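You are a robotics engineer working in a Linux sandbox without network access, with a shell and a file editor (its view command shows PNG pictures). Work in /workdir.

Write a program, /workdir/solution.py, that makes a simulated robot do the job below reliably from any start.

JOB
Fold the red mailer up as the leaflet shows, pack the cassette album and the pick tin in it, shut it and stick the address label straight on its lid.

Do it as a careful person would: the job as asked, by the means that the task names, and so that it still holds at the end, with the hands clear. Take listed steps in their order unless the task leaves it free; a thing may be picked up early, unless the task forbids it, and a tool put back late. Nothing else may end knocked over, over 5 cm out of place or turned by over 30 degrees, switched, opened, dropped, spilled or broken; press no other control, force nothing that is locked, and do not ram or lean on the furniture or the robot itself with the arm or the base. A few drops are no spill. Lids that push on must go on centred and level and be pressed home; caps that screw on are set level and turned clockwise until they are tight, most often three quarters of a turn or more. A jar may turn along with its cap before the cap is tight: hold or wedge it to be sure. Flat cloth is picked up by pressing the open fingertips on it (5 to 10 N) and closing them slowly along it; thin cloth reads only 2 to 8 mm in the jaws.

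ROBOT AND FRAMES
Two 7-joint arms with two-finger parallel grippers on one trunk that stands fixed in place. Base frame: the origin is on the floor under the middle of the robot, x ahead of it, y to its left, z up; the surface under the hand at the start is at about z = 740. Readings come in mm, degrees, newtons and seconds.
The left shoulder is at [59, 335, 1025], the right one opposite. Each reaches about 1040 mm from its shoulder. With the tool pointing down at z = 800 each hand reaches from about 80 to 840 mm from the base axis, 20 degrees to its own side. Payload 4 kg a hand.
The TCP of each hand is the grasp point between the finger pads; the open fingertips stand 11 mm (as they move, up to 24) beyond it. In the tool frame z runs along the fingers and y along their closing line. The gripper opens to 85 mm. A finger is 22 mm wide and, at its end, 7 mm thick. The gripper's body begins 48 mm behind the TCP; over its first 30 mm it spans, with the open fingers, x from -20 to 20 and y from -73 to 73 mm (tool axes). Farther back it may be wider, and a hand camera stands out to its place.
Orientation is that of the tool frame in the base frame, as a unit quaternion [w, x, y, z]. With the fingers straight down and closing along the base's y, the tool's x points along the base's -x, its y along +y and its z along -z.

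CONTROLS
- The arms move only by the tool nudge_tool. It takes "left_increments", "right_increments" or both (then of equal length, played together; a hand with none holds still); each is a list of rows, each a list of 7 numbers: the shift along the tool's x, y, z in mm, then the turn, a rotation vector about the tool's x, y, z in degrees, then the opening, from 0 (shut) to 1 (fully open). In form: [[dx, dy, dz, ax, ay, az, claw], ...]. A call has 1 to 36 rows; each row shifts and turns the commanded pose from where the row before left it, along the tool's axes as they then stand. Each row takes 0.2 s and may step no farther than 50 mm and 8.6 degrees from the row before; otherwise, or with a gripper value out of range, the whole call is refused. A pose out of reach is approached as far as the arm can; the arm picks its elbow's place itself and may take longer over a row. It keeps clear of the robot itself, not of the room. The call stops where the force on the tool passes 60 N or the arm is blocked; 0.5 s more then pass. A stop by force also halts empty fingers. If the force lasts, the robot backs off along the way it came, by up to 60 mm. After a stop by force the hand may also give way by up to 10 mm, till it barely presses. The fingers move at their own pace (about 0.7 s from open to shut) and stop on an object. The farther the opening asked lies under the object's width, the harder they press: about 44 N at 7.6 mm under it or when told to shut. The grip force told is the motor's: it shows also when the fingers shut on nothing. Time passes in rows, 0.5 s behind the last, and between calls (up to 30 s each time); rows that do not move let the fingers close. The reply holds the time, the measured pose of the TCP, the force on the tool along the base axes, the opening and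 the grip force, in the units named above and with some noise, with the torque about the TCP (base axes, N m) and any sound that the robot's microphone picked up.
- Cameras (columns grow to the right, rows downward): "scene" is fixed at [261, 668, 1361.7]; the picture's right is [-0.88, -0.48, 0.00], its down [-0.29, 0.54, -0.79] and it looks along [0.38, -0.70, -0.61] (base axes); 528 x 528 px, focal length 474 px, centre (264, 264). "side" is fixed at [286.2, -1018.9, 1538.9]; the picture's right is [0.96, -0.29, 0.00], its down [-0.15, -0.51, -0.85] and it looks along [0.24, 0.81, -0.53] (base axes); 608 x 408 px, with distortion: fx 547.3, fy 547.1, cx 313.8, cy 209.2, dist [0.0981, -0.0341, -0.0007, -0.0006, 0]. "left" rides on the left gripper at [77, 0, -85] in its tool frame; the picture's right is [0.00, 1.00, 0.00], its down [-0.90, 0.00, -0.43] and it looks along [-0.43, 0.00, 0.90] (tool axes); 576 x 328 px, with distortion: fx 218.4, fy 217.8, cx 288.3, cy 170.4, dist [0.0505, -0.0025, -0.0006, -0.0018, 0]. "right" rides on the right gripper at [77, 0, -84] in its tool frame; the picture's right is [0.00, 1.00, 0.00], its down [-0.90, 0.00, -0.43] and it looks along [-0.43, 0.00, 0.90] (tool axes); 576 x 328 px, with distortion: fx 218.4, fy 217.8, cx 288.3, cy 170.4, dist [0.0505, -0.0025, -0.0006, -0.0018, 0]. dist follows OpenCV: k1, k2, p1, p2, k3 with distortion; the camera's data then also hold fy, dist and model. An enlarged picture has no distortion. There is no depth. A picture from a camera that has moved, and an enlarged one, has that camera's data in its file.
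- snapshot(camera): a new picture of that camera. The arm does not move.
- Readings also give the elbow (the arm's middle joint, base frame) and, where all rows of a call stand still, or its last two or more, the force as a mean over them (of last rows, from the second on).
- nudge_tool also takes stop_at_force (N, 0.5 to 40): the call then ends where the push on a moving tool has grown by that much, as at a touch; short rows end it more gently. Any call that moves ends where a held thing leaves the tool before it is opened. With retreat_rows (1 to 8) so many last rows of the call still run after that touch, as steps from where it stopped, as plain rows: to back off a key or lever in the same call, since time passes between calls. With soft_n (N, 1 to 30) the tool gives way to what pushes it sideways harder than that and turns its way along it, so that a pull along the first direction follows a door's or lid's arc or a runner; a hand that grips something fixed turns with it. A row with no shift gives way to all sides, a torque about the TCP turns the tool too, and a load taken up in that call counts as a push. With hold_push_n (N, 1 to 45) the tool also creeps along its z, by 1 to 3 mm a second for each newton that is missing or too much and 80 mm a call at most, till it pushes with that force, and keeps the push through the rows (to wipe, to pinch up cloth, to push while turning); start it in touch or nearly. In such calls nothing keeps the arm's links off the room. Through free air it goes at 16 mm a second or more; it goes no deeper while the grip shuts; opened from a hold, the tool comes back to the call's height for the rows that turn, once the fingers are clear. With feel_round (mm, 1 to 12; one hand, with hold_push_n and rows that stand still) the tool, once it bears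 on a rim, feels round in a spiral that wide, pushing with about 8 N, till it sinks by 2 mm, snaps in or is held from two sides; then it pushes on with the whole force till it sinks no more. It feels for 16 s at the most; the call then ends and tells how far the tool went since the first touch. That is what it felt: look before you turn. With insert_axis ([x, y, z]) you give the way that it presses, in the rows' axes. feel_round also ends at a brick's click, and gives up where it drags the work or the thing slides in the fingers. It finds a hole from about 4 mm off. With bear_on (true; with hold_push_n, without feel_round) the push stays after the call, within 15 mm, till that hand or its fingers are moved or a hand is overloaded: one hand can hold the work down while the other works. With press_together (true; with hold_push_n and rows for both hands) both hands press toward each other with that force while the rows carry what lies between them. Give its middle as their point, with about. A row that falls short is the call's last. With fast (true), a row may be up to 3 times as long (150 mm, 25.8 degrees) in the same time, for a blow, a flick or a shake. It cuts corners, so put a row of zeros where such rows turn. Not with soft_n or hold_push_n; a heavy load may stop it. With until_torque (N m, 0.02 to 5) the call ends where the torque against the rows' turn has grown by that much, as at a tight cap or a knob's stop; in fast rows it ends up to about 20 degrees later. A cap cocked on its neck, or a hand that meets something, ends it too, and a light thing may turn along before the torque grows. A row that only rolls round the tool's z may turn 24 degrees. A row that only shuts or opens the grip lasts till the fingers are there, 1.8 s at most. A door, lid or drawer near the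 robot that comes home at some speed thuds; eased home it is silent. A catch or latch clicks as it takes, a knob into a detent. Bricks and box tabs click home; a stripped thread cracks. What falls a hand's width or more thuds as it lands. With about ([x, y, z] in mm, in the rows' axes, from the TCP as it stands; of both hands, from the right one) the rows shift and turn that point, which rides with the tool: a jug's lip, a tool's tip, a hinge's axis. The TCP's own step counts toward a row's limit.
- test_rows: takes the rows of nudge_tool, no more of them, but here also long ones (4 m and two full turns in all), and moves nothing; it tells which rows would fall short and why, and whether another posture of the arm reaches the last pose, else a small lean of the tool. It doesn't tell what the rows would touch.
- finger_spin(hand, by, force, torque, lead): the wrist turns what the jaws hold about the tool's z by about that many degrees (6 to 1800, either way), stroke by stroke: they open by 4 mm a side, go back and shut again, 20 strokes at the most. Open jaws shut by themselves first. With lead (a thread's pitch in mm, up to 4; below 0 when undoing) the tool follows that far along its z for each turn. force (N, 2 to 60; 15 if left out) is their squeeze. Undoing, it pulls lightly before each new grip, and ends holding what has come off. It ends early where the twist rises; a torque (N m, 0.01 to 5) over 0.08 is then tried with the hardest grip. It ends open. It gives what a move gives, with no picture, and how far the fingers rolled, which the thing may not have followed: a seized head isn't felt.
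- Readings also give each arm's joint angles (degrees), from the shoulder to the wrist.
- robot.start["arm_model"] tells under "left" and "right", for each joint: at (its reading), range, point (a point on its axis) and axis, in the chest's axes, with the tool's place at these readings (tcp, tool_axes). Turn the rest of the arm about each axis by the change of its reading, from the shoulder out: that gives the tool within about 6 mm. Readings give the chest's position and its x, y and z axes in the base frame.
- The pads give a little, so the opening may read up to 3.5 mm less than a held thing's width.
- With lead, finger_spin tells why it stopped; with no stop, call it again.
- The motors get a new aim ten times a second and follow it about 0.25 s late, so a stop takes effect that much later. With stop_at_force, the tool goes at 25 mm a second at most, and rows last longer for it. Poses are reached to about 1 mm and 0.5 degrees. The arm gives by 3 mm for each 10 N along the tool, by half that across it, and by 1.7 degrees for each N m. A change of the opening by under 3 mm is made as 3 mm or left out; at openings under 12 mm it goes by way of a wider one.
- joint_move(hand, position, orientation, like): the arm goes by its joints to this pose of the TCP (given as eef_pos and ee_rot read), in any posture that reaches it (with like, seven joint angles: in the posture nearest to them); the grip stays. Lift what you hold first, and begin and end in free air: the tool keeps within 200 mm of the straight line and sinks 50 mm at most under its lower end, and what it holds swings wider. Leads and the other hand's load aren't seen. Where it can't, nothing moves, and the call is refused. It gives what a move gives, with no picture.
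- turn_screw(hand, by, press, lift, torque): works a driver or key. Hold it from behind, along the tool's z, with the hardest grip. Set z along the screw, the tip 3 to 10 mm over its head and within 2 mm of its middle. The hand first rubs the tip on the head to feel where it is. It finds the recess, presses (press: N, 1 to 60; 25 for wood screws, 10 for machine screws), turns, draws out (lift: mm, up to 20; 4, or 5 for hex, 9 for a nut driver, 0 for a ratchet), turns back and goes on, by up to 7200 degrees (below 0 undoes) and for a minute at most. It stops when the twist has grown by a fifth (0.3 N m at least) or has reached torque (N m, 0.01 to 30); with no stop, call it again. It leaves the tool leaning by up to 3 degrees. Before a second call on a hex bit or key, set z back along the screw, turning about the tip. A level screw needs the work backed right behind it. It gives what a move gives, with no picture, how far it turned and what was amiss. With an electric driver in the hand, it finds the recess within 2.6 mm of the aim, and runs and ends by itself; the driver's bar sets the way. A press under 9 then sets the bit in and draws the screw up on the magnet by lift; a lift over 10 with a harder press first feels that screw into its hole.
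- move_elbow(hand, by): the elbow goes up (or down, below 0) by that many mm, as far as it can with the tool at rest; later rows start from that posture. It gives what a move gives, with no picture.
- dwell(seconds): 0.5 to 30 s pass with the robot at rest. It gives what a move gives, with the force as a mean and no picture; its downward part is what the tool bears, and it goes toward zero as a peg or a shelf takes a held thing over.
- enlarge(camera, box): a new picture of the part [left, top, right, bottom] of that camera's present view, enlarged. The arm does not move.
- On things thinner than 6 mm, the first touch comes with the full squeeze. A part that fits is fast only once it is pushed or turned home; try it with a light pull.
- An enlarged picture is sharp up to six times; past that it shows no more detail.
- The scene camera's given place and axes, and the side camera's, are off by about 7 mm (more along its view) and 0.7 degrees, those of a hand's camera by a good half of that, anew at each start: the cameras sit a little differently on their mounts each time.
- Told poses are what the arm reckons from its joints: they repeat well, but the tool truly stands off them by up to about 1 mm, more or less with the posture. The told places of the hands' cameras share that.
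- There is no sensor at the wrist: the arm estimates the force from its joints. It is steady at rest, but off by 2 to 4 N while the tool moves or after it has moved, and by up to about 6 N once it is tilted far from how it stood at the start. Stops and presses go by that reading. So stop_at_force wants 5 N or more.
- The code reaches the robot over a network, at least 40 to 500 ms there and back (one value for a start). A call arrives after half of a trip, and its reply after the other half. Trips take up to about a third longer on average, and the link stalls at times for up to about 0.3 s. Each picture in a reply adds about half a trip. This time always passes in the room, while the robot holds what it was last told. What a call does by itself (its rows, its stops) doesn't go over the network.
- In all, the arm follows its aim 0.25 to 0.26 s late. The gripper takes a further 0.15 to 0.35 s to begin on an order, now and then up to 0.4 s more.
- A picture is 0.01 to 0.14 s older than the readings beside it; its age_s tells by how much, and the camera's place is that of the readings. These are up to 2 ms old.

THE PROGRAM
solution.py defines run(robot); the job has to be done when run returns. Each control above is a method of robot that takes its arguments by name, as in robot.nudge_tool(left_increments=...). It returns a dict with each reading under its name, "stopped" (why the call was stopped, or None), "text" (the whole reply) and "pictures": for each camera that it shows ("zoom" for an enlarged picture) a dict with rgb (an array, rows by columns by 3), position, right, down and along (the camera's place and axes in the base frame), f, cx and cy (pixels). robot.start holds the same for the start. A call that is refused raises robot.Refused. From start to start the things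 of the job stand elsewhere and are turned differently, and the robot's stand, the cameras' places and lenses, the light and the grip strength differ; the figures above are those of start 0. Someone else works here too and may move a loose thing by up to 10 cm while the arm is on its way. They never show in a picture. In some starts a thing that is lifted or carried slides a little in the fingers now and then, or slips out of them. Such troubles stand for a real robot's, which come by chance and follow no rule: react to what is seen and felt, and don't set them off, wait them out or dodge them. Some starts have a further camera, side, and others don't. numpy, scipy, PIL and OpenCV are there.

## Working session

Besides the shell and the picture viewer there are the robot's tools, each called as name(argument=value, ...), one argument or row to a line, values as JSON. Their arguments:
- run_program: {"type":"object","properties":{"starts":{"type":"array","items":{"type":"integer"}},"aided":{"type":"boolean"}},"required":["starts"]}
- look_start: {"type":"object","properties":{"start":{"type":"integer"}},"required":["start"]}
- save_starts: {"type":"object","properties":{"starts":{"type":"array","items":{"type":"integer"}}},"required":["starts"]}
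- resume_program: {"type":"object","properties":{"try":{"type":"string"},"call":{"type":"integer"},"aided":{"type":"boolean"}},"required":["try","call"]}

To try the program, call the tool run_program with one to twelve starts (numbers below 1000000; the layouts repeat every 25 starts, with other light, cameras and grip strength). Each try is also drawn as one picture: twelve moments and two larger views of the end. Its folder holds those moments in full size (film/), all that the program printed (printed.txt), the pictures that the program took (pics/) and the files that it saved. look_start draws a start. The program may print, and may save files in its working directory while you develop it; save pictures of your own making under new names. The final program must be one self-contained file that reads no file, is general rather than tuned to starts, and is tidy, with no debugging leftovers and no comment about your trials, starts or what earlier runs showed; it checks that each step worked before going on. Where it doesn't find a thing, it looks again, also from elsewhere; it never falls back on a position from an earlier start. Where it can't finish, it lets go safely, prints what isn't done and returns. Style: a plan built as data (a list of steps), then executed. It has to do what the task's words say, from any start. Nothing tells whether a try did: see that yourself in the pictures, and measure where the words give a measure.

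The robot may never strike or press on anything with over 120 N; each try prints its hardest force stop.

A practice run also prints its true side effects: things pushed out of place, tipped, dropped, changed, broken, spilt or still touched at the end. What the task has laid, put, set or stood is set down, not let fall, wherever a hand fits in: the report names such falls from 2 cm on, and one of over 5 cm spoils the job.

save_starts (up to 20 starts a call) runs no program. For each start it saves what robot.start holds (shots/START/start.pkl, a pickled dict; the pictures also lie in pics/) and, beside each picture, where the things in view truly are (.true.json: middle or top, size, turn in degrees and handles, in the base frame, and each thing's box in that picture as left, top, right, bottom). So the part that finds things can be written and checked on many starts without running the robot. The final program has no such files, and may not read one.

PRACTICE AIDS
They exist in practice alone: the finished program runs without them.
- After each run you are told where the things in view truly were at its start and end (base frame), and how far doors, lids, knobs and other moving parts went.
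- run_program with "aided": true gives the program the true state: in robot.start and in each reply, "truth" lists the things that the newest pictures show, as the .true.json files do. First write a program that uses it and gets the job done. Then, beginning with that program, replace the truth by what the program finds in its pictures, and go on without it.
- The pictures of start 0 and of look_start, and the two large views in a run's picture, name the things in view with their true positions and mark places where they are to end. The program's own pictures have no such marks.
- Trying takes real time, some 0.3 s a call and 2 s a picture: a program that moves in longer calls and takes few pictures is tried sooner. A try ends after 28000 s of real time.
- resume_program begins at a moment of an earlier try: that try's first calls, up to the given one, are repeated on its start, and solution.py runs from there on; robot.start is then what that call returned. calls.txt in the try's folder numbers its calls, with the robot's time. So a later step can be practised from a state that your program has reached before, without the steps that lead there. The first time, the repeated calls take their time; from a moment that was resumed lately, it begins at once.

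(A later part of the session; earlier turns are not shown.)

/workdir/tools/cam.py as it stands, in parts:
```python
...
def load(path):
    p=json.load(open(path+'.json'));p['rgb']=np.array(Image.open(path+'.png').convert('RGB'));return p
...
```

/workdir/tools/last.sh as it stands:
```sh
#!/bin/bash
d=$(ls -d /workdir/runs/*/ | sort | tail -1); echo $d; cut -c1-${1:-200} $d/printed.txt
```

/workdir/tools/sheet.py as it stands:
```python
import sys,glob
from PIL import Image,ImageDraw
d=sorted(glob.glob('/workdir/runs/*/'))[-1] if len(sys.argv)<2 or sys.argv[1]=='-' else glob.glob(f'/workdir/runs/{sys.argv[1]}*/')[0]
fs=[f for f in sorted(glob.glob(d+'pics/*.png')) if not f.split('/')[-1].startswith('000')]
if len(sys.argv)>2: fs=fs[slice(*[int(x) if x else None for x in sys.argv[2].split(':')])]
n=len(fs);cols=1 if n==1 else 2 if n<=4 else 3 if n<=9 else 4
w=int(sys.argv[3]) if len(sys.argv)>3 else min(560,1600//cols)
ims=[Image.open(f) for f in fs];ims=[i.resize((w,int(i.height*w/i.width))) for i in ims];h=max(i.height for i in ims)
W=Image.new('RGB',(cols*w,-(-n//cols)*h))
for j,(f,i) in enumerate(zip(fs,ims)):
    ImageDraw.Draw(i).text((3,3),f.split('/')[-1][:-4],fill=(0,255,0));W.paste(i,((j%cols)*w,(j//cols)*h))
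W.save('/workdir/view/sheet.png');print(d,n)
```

```bash
cd /workdir; tools/last.sh 130; python3 tools/sheet.py
```

```text
/workdir/runs/017_start22/
[22.9] press stop=None
    l [518.3  46.1 763.6] err [-0.2 -0.2  8.8] ang 0.2 F [-4.5  6.2 27.7] gap 0.0 q [-19  66 -54 102  38  22 135]
    r [ 432.8 -153.9 1083.8] err [-0.5  0.1  0. ] ang 0.0 F [ 0.1 -0.5  0.3] gap 85.3 q [ -5  18 -42  82  12  84 143]
      [508.0, 2.0, 741.0] 2.0 0 BW=0.0 FW=0.1 L=-0.0 LBE=0.1 LFE=0.0 LIW=-0.0 LLW=0.0 LOW=0.1 LWT=-0.0 RBE=0.1 ROW=0.1
[31.1] jump stop=None
    r [350.6 -62.  854.8] err [-0.5 -0.1 -0.1] ang 0.2 F [ 0.5 -1.3 -0.3] gap 85.3 q [ 92  38  16 138 -87 -42   5]
[33.3] under stop=None
    r [401.2 -60.2 709.7] err [ 0.1 -0.1 -0.2] ang 0.1 F [-0.9 -3.  -1.2] gap 0.0 q [ 81  66  13 131 -60 -46 -25]
      [508.0, 2.0, 741.0] 2.0 0 BW=0.0 FW=0.1 L=-0.0 LBE=0.1 LFE=0.0 LIW=-0.0 LOW=0.1 LWT=-0.0 RFE=0.1 ROW=0.1 RWT=-0.0
[35.5] arc 20 stop=None
    l [519.3  45.4 763.4] err [ 0.8 -0.9  8.6] ang 0.5 F [-3.7  4.7 26.6] gap 0.0 q [-19  66 -54 102  38  22 135]
    r [401.4 -60.7 760.1] err [-1.  -0.6 -0.4] ang 0.1 F [-1.3 -4.  -1.2] gap 0.0 q [ 83  57  16 134 -63 -43 -18]
      [509.0, 1.0, 741.0] 2.0 0 BW=0.0 FW=28.8 L=-0.0 LBE=0.1 LFE=0.0 LIW=-0.0 LOW=0.0 LWT=-0.0 RFE=0.1 ROW=0.1 RWT=-0.0
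[37.3] off stop=None
    r [407.6 -59.5 737.1] err [-0.3  0.4 -0.2] ang 0.2 F [-1.4 -2.6  1.1] gap 0.0 q [ 81  61  15 132 -61 -44 -21]
     off [510.0, 1.0, 741.0] 2.0 0 BW=0.0 FW=11.8 L=-0.0 LBE=0.1 LFE=0.0 LIW=-0.0 LOW=0.0 LWT=-0.0 RFE=0.1 ROW=0.1 RWT=-0.0
[39.8] arc 45 stop=None
    l [520.3  44.7 763.4] err [ 1.8 -1.6  8.6] ang 0.7 F [-2.4  3.6 26.2] gap 0.0 q [-19  66 -54 102  38  22 135]
    r [406.7 -60.8 773.7] err [-0.7 -0.9 -1.1] ang 0.2 F [-2.9 -4.8 -1.3] gap 0.0 q [ 82  54  17 134 -64 -41 -15]
      [511.0, 0.0, 741.0] 3.0 0 BW=0.0 FW=44.4 L=-0.0 LBE=0.1 LFE=0.0 LIW=-0.0 LOW=0.0 LWT=-0.0 RFE=0.1 ROW=0.1 RWT=-0.0
[42.4] off stop=None
    r [405.9 -60.4 739.8] err [-0.4 -0.5 -0.1] ang 0.2 F [-0.7 -3.5  0.9] gap 0.0 q [ 82  60  15 132 -61 -44 -21]
     off [511.0, 0.0, 741.0] 3.0 0 BW=0.0 FW=20.4 L=-0.0 LBE=0.1 LFE=0.0 LIW=-0.0 LOW=0.0 LWT=-0.0 RFE=0.1 ROW=0.1 RWT=-0.0
[45.5] arc 70 stop=None
    l [521.1  44.2 763.3] err [ 2.6 -2.1  8.5] ang 0.8 F [-1.6  2.5 24.9] gap 0.0 q [-19  66 -54 102  38  22 135]
    r [417.3 -60.3 785.3] err [-0.6 -0.8 -0.3] ang 0.2 F [-4.4 -3.6 -4.6] gap 0.0 q [ 82  52  18 134 -63 -40 -13]
      [512.0, 0.0, 741.0] 4.0 0 BW=0.0 FW=63.5 L=-0.0 LBE=0.1 LFE=0.0 LIW=-0.0 LOW=0.0 LWT=-0.0 RFE=0.1 ROW=0.1 RWT=-0.0
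[48.3] off stop=None
    r [407.4 -60.  736.8] err [-0.5 -0.1 -0.5] ang 0.2 F [-1.5 -2.7  1.5] gap 0.0 q [ 81  61  15 132 -61 -44 -22]
     off [513.0, 0.0, 741.0] 4.0 0 BW=0.0 FW=30.3 L=-0.0 LBE=0.1 LFE=0.0 LIW=-0.0 LOW=0.0 LWT=-0.0 RFE=0.1 ROW=0.1 RWT=-0.0
[51.7] arc 90 stop=None
    l [521.5  44.  763.3] err [ 3.  -2.3  8.5] ang 0.8 F [-0.6  1.9 24.5] gap 0.0 q [-19  66 -54 102  38  22 135]
    r [426.9 -59.8 790.2] err [-2.2 -0.7 -0.2] ang 0.2 F [-5.1 -2.7 -3.4] gap 0.0 q [ 80  51  19 133 -62 -39 -12]
      [513.0, -1.0, 741.0] 4.0 0 BW=0.0 FW=76.9 L=-0.0 LBE=0.1 LFE=0.0 LIW=-0.0 LOW=0.0 LWT=-0.0 RFE=0.1 ROW=0.1 RWT=-0.0
[54.9] off stop=None
    r [407.3 -60.4 736.6] err [-0.6 -0.5 -0.7] ang 0.2 F [-1.8 -2.6  0.5] gap 0.0 q [ 81  61  15 132 -61 -44 -22]
     off [513.0, -1.0, 741.0] 4.0 0 BW=0.0 FW=37.8 L=-0.0 LBE=0.1 LFE=0.0 LIW=-0.0 LOW=0.0 LWT=-0.0 RFE=0.1 ROW=0.1 RWT=-0.0
[58.7] arc 110 stop=None
    r [439.7 -58.9 791.6] err [-1.5 -0.2  0.5] ang 0.1 F [-5.4 -2.5 -1.7] gap 0.0 q [ 79  51  20 132 -61 -38 -11]
      [513.0, -1.0, 741.0] 4.0 0 BW=0.0 FW=93.4 LBE=0.1 LFE=0.0 LIW=-0.0 LOW=0.0 LWT=-0.0 RFE=0.1 RIW=-0.0 ROW=0.1 RWT=-0.0
[62.8] off stop=None
    r [407.3 -60.4 736.7] err [-0.6 -0.5 -0.6] ang 0.2 F [-0.1 -2.3  0.8] gap 0.0 q [ 81  61  15 132 -61 -44 -22]
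     off [513.0, -1.0, 741.0] 4.0 0 BW=0.0 FW=48.0 L=-0.0 LBE=0.1 LFE=0.0 LIW=-0.0 LOW=0.0 LWT=-0.0 RFE=0.1 ROW=0.1 RWT=-0.0
[67.0] arc 130 stop=None
    r [450.9 -57.5 789.5] err [-1.9  0.8  1.9] ang 0.3 F [-5.  -1.2  2.3] gap 0.0 q [ 78  52  20 131 -59 -38 -12]
      [513.0, -1.0, 741.0] 4.0 0 BW=0.0 FW=108.3 LBE=0.1 LFE=0.0 LIW=-0.0 LOW=0.0 LWT=-0.0 RFE=0.1 RIW=-0.0 ROW=0.1 RWT=-0.0
[71.0] off stop=None
    r [407.3 -60.7 736.7] err [-0.6 -0.8 -0.6] ang 0.2 F [-1.3 -2.8  1.4] gap 0.0 q [ 82  61  15 132 -61 -44 -22]
     off [513.0, -1.0, 741.0] 4.0 0 BW=0.0 FW=55.3 L=-0.0 LBE=0.1 LFE=0.0 LIW=-0.0 LOW=0.0 LWT=-0.0 RFE=0.1 ROW=0.1 RWT=-0.0
[75.7] arc 150 stop=None
    r [462.5 -57.6 783.1] err [0.  0.4 2.8] ang 0.5 F [-3.6 -2.8  3.9] gap 0.0 q [ 76  53  20 130 -57 -39 -12]
      [513.0, -1.0, 741.0] 4.0 0 BW=0.0 FW=126.4 LBE=0.1 LFE=0.0 LIW=-0.0 LOW=0.0 LWT=-0.0 RFE=0.1 RIW=-0.0 ROW=0.1 RWT=-0.0
[80.1] off stop=None
    r [407.4 -60.7 736.7] err [-0.5 -0.8 -0.6] ang 0.1 F [-0.5 -1.6  0.7] gap 0.0 q [ 82  61  15 132 -61 -44 -22]
     off [513.0, -1.0, 741.0] 4.0 0 BW=0.0 FW=65.1 L=-0.0 LBE=0.1 LFE=0.0 LIW=-0.0 LOW=0.0 LWT=-0.0 RFE=0.1 ROW=0.1 RWT=-0.0
[85.1] arc 170 stop=None
    r [466.1 -57.9 778.4] err [-3.  -0.2  8.2] ang 0.5 F [-10.8  -3.   20.3] gap 0.0 q [ 75  54  20 129 -56 -39 -13]
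      [513.0, -1.0, 741.0] 4.0 0 BW=0.0 FW=139.2 LBE=0.1 LFE=-8.1 LIW=-0.0 LOW=0.0 LWT=-0.0 RFE=-8.1 RIW=-0.0 ROW=0.0 RWT=-0.0
[90.4] off stop=None
    l [521.9  43.8 763.2] err [ 3.4 -2.5  8.4] ang 0.9 F [ 0.1  1.8 24.4] gap 0.0 q [-19  66 -54 102  38  22 135]
    r [407.7 -59.7 736.6] err [-0.2  0.2 -0.7] ang 0.2 F [-1.4 -1.9  1.5] gap 0.0 q [ 82  61  15 132 -61 -44 -22]
     off [514.0, -1.0, 741.0] 4.0 0 BW=0.0 FW=75.2 L=-0.0 LBE=0.1 LFE=-0.6 LIW=-0.0 LOW=0.0 LWT=-0.0 RFE=-0.6 ROW=0.0 RWT=-0.0
      [514.0, -1.0, 741.0] 4.0 0 BW=0.0 FW=75.2 L=-0.0 LBE=0.1 LFE=-0.6 LIW=-0.0 LOW=0.0 LWT=-0.0 RFE=-0.6 ROW=0.0 RWT=-0.0
/workdir/runs/017_start22/ 3
```

```bash
cd /workdir && ls && cat lib.py && cat solution.py && ls tools runs && cat tools/kin.py tools/cam.py tools/last.sh tools/sheet.py
```

```text
__pycache__
lib.py
pics
runs
shots
solution.py
start0
tools
view
import numpy as np, json, time
from scipy.spatial.transform import Rotation as Rot
np.set_printoptions(precision=1,suppress=True,linewidth=150)
def unit(v):
    v=np.asarray(v,float);return v/np.linalg.norm(v)
def quat(R):
    x,y,z,w=Rot.from_matrix(R).as_quat(); return [float(w),float(x),float(y),float(z)]
def mat(q): return Rot.from_quat([q[1],q[2],q[3],q[0]]).as_matrix()
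def rot(axis,deg): return Rot.from_rotvec(unit(axis)*np.radians(deg)).as_matrix()
def aim(z,x):
    z=unit(z);x=unit(np.asarray(x,float)-z*np.dot(x,z));return np.column_stack([x,np.cross(z,x),z])
X,Y,Z=np.eye(3)
DOWN=aim(-Z,-X)
def tiplen(gap):
    return 11+np.sqrt(57.5**2-(gap/2-5.6)**2)-44.0
class Rig:
    def __init__(s,robot):
        s.robot=robot;s.T={};s.said={};s.cmd={};s.g={};s.note(robot.start);s.sync()
        for h in('left','right'): s.g[h]=min(1,s.r[h+'_finger_gap']/85)
    def note(s,r):
        if 'left_eef_pos' in r: s.r=r
        s.fresh=[]
        for t in r.get('truth',[]) or []: s.T[t['name']]=t;s.fresh.append(t['name'])
        return r
    def pose(s,h): return np.array(s.r[h+'_eef_pos']),mat(s.r[h+'_ee_rot'])
    def sync(s,*hs):
        for h in hs or('left','right'): s.cmd[h]=s.pose(h)
    def say(s,tag=''):
        r=s.r
        print(f"[{r['time_s']}] {tag} stop={r['stopped']}")
        for h in('left','right'):
            p,R=s.pose(h)
            if h in s.said and np.abs(s.said[h]-p).max()<.35 and 'still' not in tag: continue
            s.said[h]=p
            print('   ',h[0],p,'err',p-s.cmd[h][0],'ang %.1f'%np.degrees(Rot.from_matrix(R.T@s.cmd[h][1]).magnitude()),'F',np.array(r[h+'_ft_force']),'gap',r[h+'_finger_gap'],'q',np.array(r[h+'_joint angles']).round().astype(int))
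        extra=[l for l in r['text'].split('\n') if not l.startswith(('left_','right_','chest','time_s','left joints','right joints'))]
        if extra: print('    TEXT',extra)
    def angles(s,tag=''):
        sh=lambda n:''.join(w[0] for w in n.replace('red mailer ','').split()).upper()
        m=s.T['red mailer']
        print('    ',tag,m['centre'],m['yaw']+90,m['tilt'],' '.join(f"{k}={v}" for k,v in sorted((sh(n),s.T[n]['now']) for n in s.fresh if 'now' in s.T[n])))
    def jump(s,h,p,R,like=None):
        kw={} if like is None else {'like':list(like)}
        s.note(s.robot.joint_move(hand=h,position=[float(v) for v in p],orientation=quat(R),**kw))
        s.cmd[h]=(np.array(p,float),R)
    def move(s,left=None,right=None,mm=30,deg=7,**kw):
        """waypoints (p,R,gap); None keeps"""
        paths={h:w for h,w in(('left',left),('right',right)) if w is not None}
        n=max(len(w) for w in paths.values())
        rows={h:[] for h in paths};poses={h:[] for h in paths}
        cur={h:(*s.cmd[h],s.g[h]) for h in paths}
        for i in range(n):
            tg={};k=1
            for h,w in paths.items():
                p,R,g=(list(w[i])+[None]*3)[:3] if i<len(w) else (None,)*3
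                p0,R0,g0=cur[h]
                p=p0 if p is None else np.asarray(p,float);R=R0 if R is None else R;g=g0 if g is None else g/85
                rv=Rot.from_matrix(R0.T@R).as_rotvec();tg[h]=(p,R,g,rv)
                k=max(k,int(np.ceil(np.linalg.norm(p-p0)/mm-1e-6)),int(np.ceil(np.degrees(np.linalg.norm(rv))/deg-1e-6)))
            for h,(p,R,g,rv) in tg.items():
                p0,R0,g0=cur[h];pp,RR=p0,R0
                for j in range(1,k+1):
                    pn=p0+(p-p0)*j/k;Rn=R0@Rot.from_rotvec(rv*j/k).as_matrix()
                    rows[h].append([*map(float,RR.T@(pn-pp)),*map(float,np.degrees(rv/k)),float(g0+(g-g0)*j/k)])
                    poses[h].append((pn,Rn));pp,RR=pn,Rn
                cur[h]=(p,R,g)
        N=len(next(iter(rows.values())))
        for a in range(0,N,36):
            r=s.note(s.robot.nudge_tool(**{h+'_increments':rows[h][a:a+36] for h in rows},**kw))
            for h in rows:
                s.cmd[h]=poses[h][a:a+36][-1];s.g[h]=rows[h][a:a+36][-1][6]
            if r['stopped'] or 'hold_push_n' in kw:
                s.say('stopped');s.sync(*rows)
                if r['stopped']: break
        return r
    def zoom(s,cam,P,half=200):
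        p=s.robot.start['pictures'][cam] if cam in s.robot.start.get('pictures',{}) else CAMS[cam]
        d=np.asarray(P,float)-p['position'];z=d@p['along']
        u=p['cx']+p['f']*(d@p['right'])/z;v=p['cy']+p['f']*(d@p['down'])/z;w=p['f']*half/z
        H,W=(528,528) if cam=='scene' else (408,608)
        return s.note(s.robot.enlarge(camera=cam,box=[int(max(0,u-w)),int(max(0,v-w)),int(min(W,u+w)),int(min(H,v+w))]))
CAMS={}
def at(tip,R,gap=0,side=0):
    """TCP pose that puts the fingertip at tip"""
    return (np.asarray(tip,float)-R[:,2]*tiplen(gap)-R[:,1]*side*gap/2,R,gap)
import pickle
def cams(start):
    d=pickle.load(open(f'/workdir/shots/{start}/start.pkl','rb'));CAMS.update(d['pictures'])
def lean(az,tilt,roll=0):
    """tool pointing toward azimuth az, tilted from straight down; roll 0: camera on top"""
    d=rot(Z,az)@X
    z=-Z*np.cos(np.radians(tilt))+d*np.sin(np.radians(tilt))
    x=Z*np.sin(np.radians(tilt))+d*np.cos(np.radians(tilt))
    return aim(z,x)@rot(Z,roll)
def frame(g):
    m=g.T['red mailer'];c=np.array([*m['centre'][:2],740.]);yaw=m['yaw']+90
    return c,rot(Z,yaw)
import sys;sys.path.insert(0,'/workdir')
from lib import *
def run(robot):
    g=Rig(robot);cams(22)
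    c,M=frame(g)
    RL=M@rot(X,-35)@DOWN
    g.move(left=[at(c+M@[35,50,15],RL),at(c+M@[12,30,15],RL)])
    g.move(left=[at(c+M@[12,30,-5],RL)],mm=3);g.say('press');g.angles()
    RR=M@lean(-5,52,0)
    g.jump('right',*at(c+M@[-140,-60,100],RR)[:2]);g.say('jump')
    g.move(right=[at(c+M@[-140,-60,-45],RR),at(c+M@[-90,-60,-45],RR)]);g.say('under');g.angles()
    def arc(a,r=34):
        a=np.radians(a);n=np.array([np.sin(a),0,np.cos(a)])
        return at(c+M@(np.array([-54,-60,1.5])+r*np.array([-np.cos(a),0,np.sin(a)])-n*8),RR)
    for top in(20,45,70,90,110,130,150,170):
        g.move(right=[arc(a) for a in np.arange(-20,top+1,10)]+[arc(top)],mm=15);g.say(f'arc {top}');g.angles()
        if top in(45,110,170): g.zoom('scene',c+[-40,0,40],130)
        g.move(right=[arc(a) for a in np.arange(top,-21,-10)],mm=15);g.say('off');g.angles('off')
    g.note(robot.dwell(seconds=20));g.angles()
runs:
003_start4
004_start4
005_start4
006_start22
007_start9
008_start22
009_start22
010_start22
011_start22
012_start22
013_start9
014_start9
015_start9
016_start22
017_start22

tools:
cam.py
kin.py
last.sh
sheet.py
summ.py
import numpy as np, pickle
from scipy.spatial.transform import Rotation as Rot
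def rotm(ax,a):
    K=np.array([[0,-ax[2],ax[1]],[ax[2],0,-ax[0]],[-ax[1],ax[0],0]])
    return np.eye(3)+np.sin(a)*K+(1-np.cos(a))*K@K
class Kin:
    def __init__(s,m,chest=(0,0,1024.8)):
        s.at=np.array(m['at']);s.rng=np.array(m['range']);s.pt=np.array(m['point'])+chest
        s.ax=np.array(m['axis']);s.ax/=np.linalg.norm(s.ax,axis=1)[:,None]
        s.tcp=np.array(m['tcp'])+chest;s.R0=np.array(m['tool_axes']).T
    def fk(s,q):
        R=np.eye(3);t=np.zeros(3);P=[];A=[]
        for i in range(7):
            P.append(R@s.pt[i]+t);A.append(R@s.ax[i])
            Ri=rotm(s.ax[i],np.radians(q[i]-s.at[i]))
            t=R@(s.pt[i]-Ri@s.pt[i])+t;R=R@Ri
        return R@s.tcp+t,R@s.R0,np.array(P),np.array(A)
if __name__=='__main__':
    d=pickle.load(open('shots/0/start.pkl','rb'))
    for h in('left','right'):
        k=Kin(d['arm_model'][h])
        p,R,P,A=k.fk(np.zeros(7));print(p,R.round(2),P.round(1),A.round(3),sep='\n')
    print(k.fk([23.4, 49.8, -20.3, 38.5, 33.6, 69.6, 141.1])[:2])
import numpy as np, cv2, json
from PIL import Image
def load(path):
    p=json.load(open(path+'.json'));p['rgb']=np.array(Image.open(path+'.png').convert('RGB'));return p
def project(p,X):
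    X=np.asarray(X,float)-np.asarray(p['position'])
    z=X@np.asarray(p['along']);x=X@np.asarray(p['right'])/z;y=X@np.asarray(p['down'])/z
    if 'dist' in p:
        k1,k2,p1,p2,k3=p['dist'];r2=x*x+y*y;g=1+k1*r2+k2*r2**2+k3*r2**3
        x,y=x*g+2*p1*x*y+p2*(r2+2*x*x),y*g+p1*(r2+2*y*y)+2*p2*x*y
    return np.stack([p['cx']+p['f']*x,p['cy']+p.get('fy',p['f'])*y],-1)
def ortho(p,xr,yr,z,res=1.0):
    xs=np.arange(xr[1],xr[0],-res);ys=np.arange(yr[1],yr[0],-res)
    X,Y=np.meshgrid(xs,ys,indexing='ij')
    uv=project(p,np.stack([X,Y,np.full_like(X,z)],-1)).astype(np.float32)
    return cv2.remap(p['rgb'],uv[...,0]-.5,uv[...,1]-.5,cv2.INTER_LINEAR)
#!/bin/bash
d=$(ls -d /workdir/runs/*/ | sort | tail -1); echo $d; cut -c1-${1:-200} $d/printed.txt
import sys,glob
from PIL import Image,ImageDraw
d=sorted(glob.glob('/workdir/runs/*/'))[-1] if len(sys.argv)<2 or sys.argv[1]=='-' else glob.glob(f'/workdir/runs/{sys.argv[1]}*/')[0]
fs=[f for f in sorted(glob.glob(d+'pics/*.png')) if not f.split('/')[-1].startswith('000')]
if len(sys.argv)>2: fs=fs[slice(*[int(x) if x else None for x in sys.argv[2].split(':')])]
n=len(fs);cols=1 if n==1 else 2 if n<=4 else 3 if n<=9 else 4
w=int(sys.argv[3]) if len(sys.argv)>3 else min(560,1600//cols)
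ims=[Image.open(f) for f in fs];ims=[i.resize((w,int(i.height*w/i.width))) for i in ims];h=max(i.height for i in ims)
W=Image.new('RGB',(cols*w,-(-n//cols)*h))
for j,(f,i) in enumerate(zip(fs,ims)):
    ImageDraw.Draw(i).text((3,3),f.split('/')[-1][:-4],fill=(0,255,0));W.paste(i,((j%cols)*w,(j//cols)*h))
W.save('/workdir/view/sheet.png');print(d,n)
```

View /workdir/start0/pics/000_scene.png

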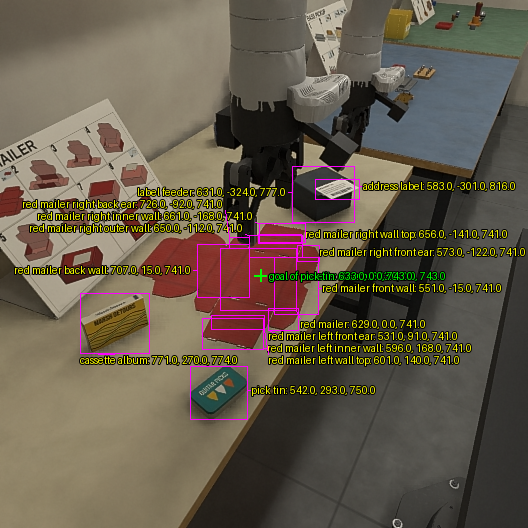

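View /workdir/start0/pics/000_side.png

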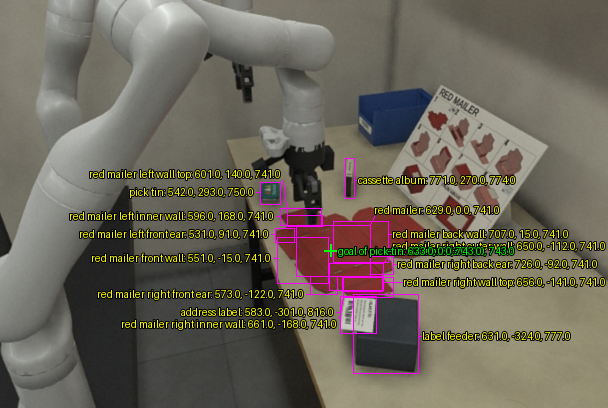

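```bash
cd /workdir && ls view pics runs/*/pics | head -120; cat shots/22/pics/000_scene.true.json | python3 -c "
import json,sys
d=json.load(sys.stdin)
for t in d: print(t)"
```

```text
pics:

runs/003_start4/pics:
000_left.json
000_left.png
000_right.json
000_right.png
000_scene.json
000_scene.png
000_side.json
000_side.png
004_right.json
004_right.png
005_zoom.json
005_zoom.png

runs/004_start4/pics:
000_left.json
000_left.png
000_right.json
000_right.png
000_scene.json
000_scene.png
000_side.json
000_side.png
001_zoom.json
001_zoom.png
002_zoom.json
002_zoom.png
003_zoom.json
003_zoom.png
004_zoom.json
004_zoom.png

runs/005_start4/pics:
000_left.json
000_left.png
000_right.json
000_right.png
000_scene.json
000_scene.png
000_side.json
000_side.png
004_right.json
004_right.png
005_zoom.json
005_zoom.png
006_zoom.json
006_zoom.png
007_zoom.json
007_zoom.png
008_zoom.json
008_zoom.png
009_zoom.json
009_zoom.png
011_right.json
011_right.png
012_zoom.json
012_zoom.png

runs/006_start22/pics:
000_left.json
000_left.png
000_right.json
000_right.png
000_scene.json
000_scene.png
000_side.json
000_side.png
015_zoom.json
015_zoom.png

runs/007_start9/pics:
000_left.json
000_left.png
000_right.json
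000_right.png
000_scene.json
000_scene.png
000_side.json
000_side.png
005_zoom.json
005_zoom.png
009_zoom.json
009_zoom.png
013_zoom.json
013_zoom.png

runs/008_start22/pics:
000_left.json
000_left.png
000_right.json
000_right.png
000_scene.json
000_scene.png
000_side.json
000_side.png

runs/009_start22/pics:
000_left.json
000_left.png
000_right.json
000_right.png
000_scene.json
000_scene.png
000_side.json
000_side.png

runs/010_start22/pics:
000_left.json
000_left.png
000_right.json
000_right.png
000_scene.json
000_scene.png
000_side.json
000_side.png
017_zoom.json
017_zoom.png
032_zoom.json
time_s
things
```

```bash
cd /workdir && ls view; python3 -c "
import json,sys
d=json.load(open('shots/22/pics/000_scene.true.json'))
for t in d['things']: print(t)"; python3 tools/sheet.py 005 0:7 520
```

```text
grip.png
leaf.png
o.png
ortho.png
scenes0.png
scenes1.png
scenes2.png
sheet.png
z.png
{'name': 'red mailer', 'centre': [633.0, 1.0, 741.0], 'size': [176.0, 108.0, 3.0], 'yaw': -85.0, 'tilt': 0, 'foot_top_z': [740.0, 743.0], 'box': [190, 325, 308, 412]}
{'name': 'cassette album', 'centre': [741.0, 218.0, 774.0], 'size': [109.0, 17.0, 69.0], 'yaw': -69.0, 'tilt': 0, 'foot_top_z': [740.0, 809.0], 'box': [208, 247, 257, 295]}
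{'name': 'red mailer inside', 'top': [637.0, 2.0, 743.0], 'size': [132.0, 81.0], 'yaw': -85.0}
{'name': 'pick tin', 'centre': [746.0, 333.0, 750.0], 'size': [83.0, 53.0, 20.0], 'yaw': -102.0, 'tilt': 0, 'foot_top_z': [740.0, 760.0], 'box': [193, 243, 216, 271]}
{'name': 'address label', 'centre': [728.0, -198.0, 816.0], 'size': [90.0, 60.0, 0.0], 'yaw': -106.0, 'tilt': 0, 'foot_top_z': [815.0, 816.0], 'box': [348, 352, 418, 405]}
{'name': 'red mailer left inner wall', 'centre': [619.0, 172.0, 741.0], 'handles': [[617.0, 189.0, 741.0]], 'moves': 'turns', 'axis': [1.0, 0.09, 0.0], 'pivot': [621.0, 147.0, 741.0], 'now': 0.0, 'shut_open': [90.0, 0.0], 'box': [162, 300, 221, 335]}
{'name': 'red mailer left front ear', 'centre': [546.0, 103.0, 741.0], 'handles': [[549.0, 121.0, 741.0]], 'moves': 'turns', 'axis': [1.0, 0.09, 0.0], 'pivot': [546.0, 79.0, 741.0], 'now': -0.0, 'shut_open': [90.0, 0.0], 'box': [160, 339, 190, 364]}
{'name': 'red mailer left wall top', 'centre': [621.0, 144.0, 741.0], 'moves': 'turns', 'axis': [1.0, 0.09, 0.0], 'pivot': [622.0, 140.0, 741.0], 'now': 0.0, 'shut_open': [90.0, 0.0], 'box': [175, 311, 223, 335]}
{'name': 'red mailer left outer wall', 'centre': [624.0, 115.0, 741.0], 'moves': 'turns', 'axis': [1.0, 0.09, 0.0], 'pivot': [626.0, 89.0, 741.0], 'now': -0.0, 'shut_open': [90.0, 0.0], 'box': [174, 312, 241, 351]}
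{'name': 'red mailer left back ear', 'centre': [702.0, 116.0, 741.0], 'handles': [[697.0, 134.0, 741.0]], 'moves': 'turns', 'axis': [1.0, 0.09, 0.0], 'pivot': [706.0, 93.0, 741.0], 'now': 0.0, 'shut_open': [90.0, 0.0], 'box': [229, 307, 262, 325]}
{'name': 'red mailer right front ear', 'centre': [565.0, -113.0, 741.0], 'handles': [[570.0, -131.0, 741.0]], 'moves': 'turns', 'axis': [-1.0, -0.09, 0.0], 'pivot': [561.0, -90.0, 741.0], 'now': -0.0, 'shut_open': [90.0, 0.0], 'box': [228, 411, 273, 444]}
{'name': 'red mailer front wall', 'centre': [555.0, -5.0, 741.0], 'moves': 'turns', 'axis': [-0.09, 1.0, 0.0], 'pivot': [580.0, -3.0, 741.0], 'now': 0.0, 'shut_open': [90.0, 0.0], 'box': [166, 352, 254, 428]}
{'name': 'red mailer right wall top', 'centre': [646.0, -141.0, 741.0], 'moves': 'turns', 'axis': [-1.0, -0.09, 0.0], 'pivot': [645.0, -138.0, 741.0], 'now': 0.0, 'shut_open': [90.0, 0.0], 'box': [280, 397, 333, 434]}
{'name': 'red mailer right outer wall', 'centre': [643.0, -112.0, 741.0], 'moves': 'turns', 'axis': [-1.0, -0.09, 0.0], 'pivot': [641.0, -87.0, 741.0], 'now': -0.0, 'shut_open': [90.0, 0.0], 'box': [256, 377, 333, 434]}
{'name': 'red mailer right inner wall', 'centre': [648.0, -169.0, 741.0], 'handles': [[649.0, -186.0, 741.0]], 'moves': 'turns', 'axis': [-1.0, -0.09, 0.0], 'pivot': [646.0, -144.0, 741.0], 'now': 0.0, 'shut_open': [90.0, 0.0], 'box': [283, 399, 357, 456]}
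{'name': 'red mailer left lid wing', 'centre': [783.0, 110.0, 741.0], 'handles': [[794.0, 126.0, 741.0]], 'moves': 'turns', 'axis': [1.0, 0.09, 0.0], 'pivot': [782.0, 91.0, 741.0], 'now': 0.0, 'shut_open': [90.0, 0.0], 'box': [265, 291, 304, 316]}
/workdir/runs/005_start4/ 7
```

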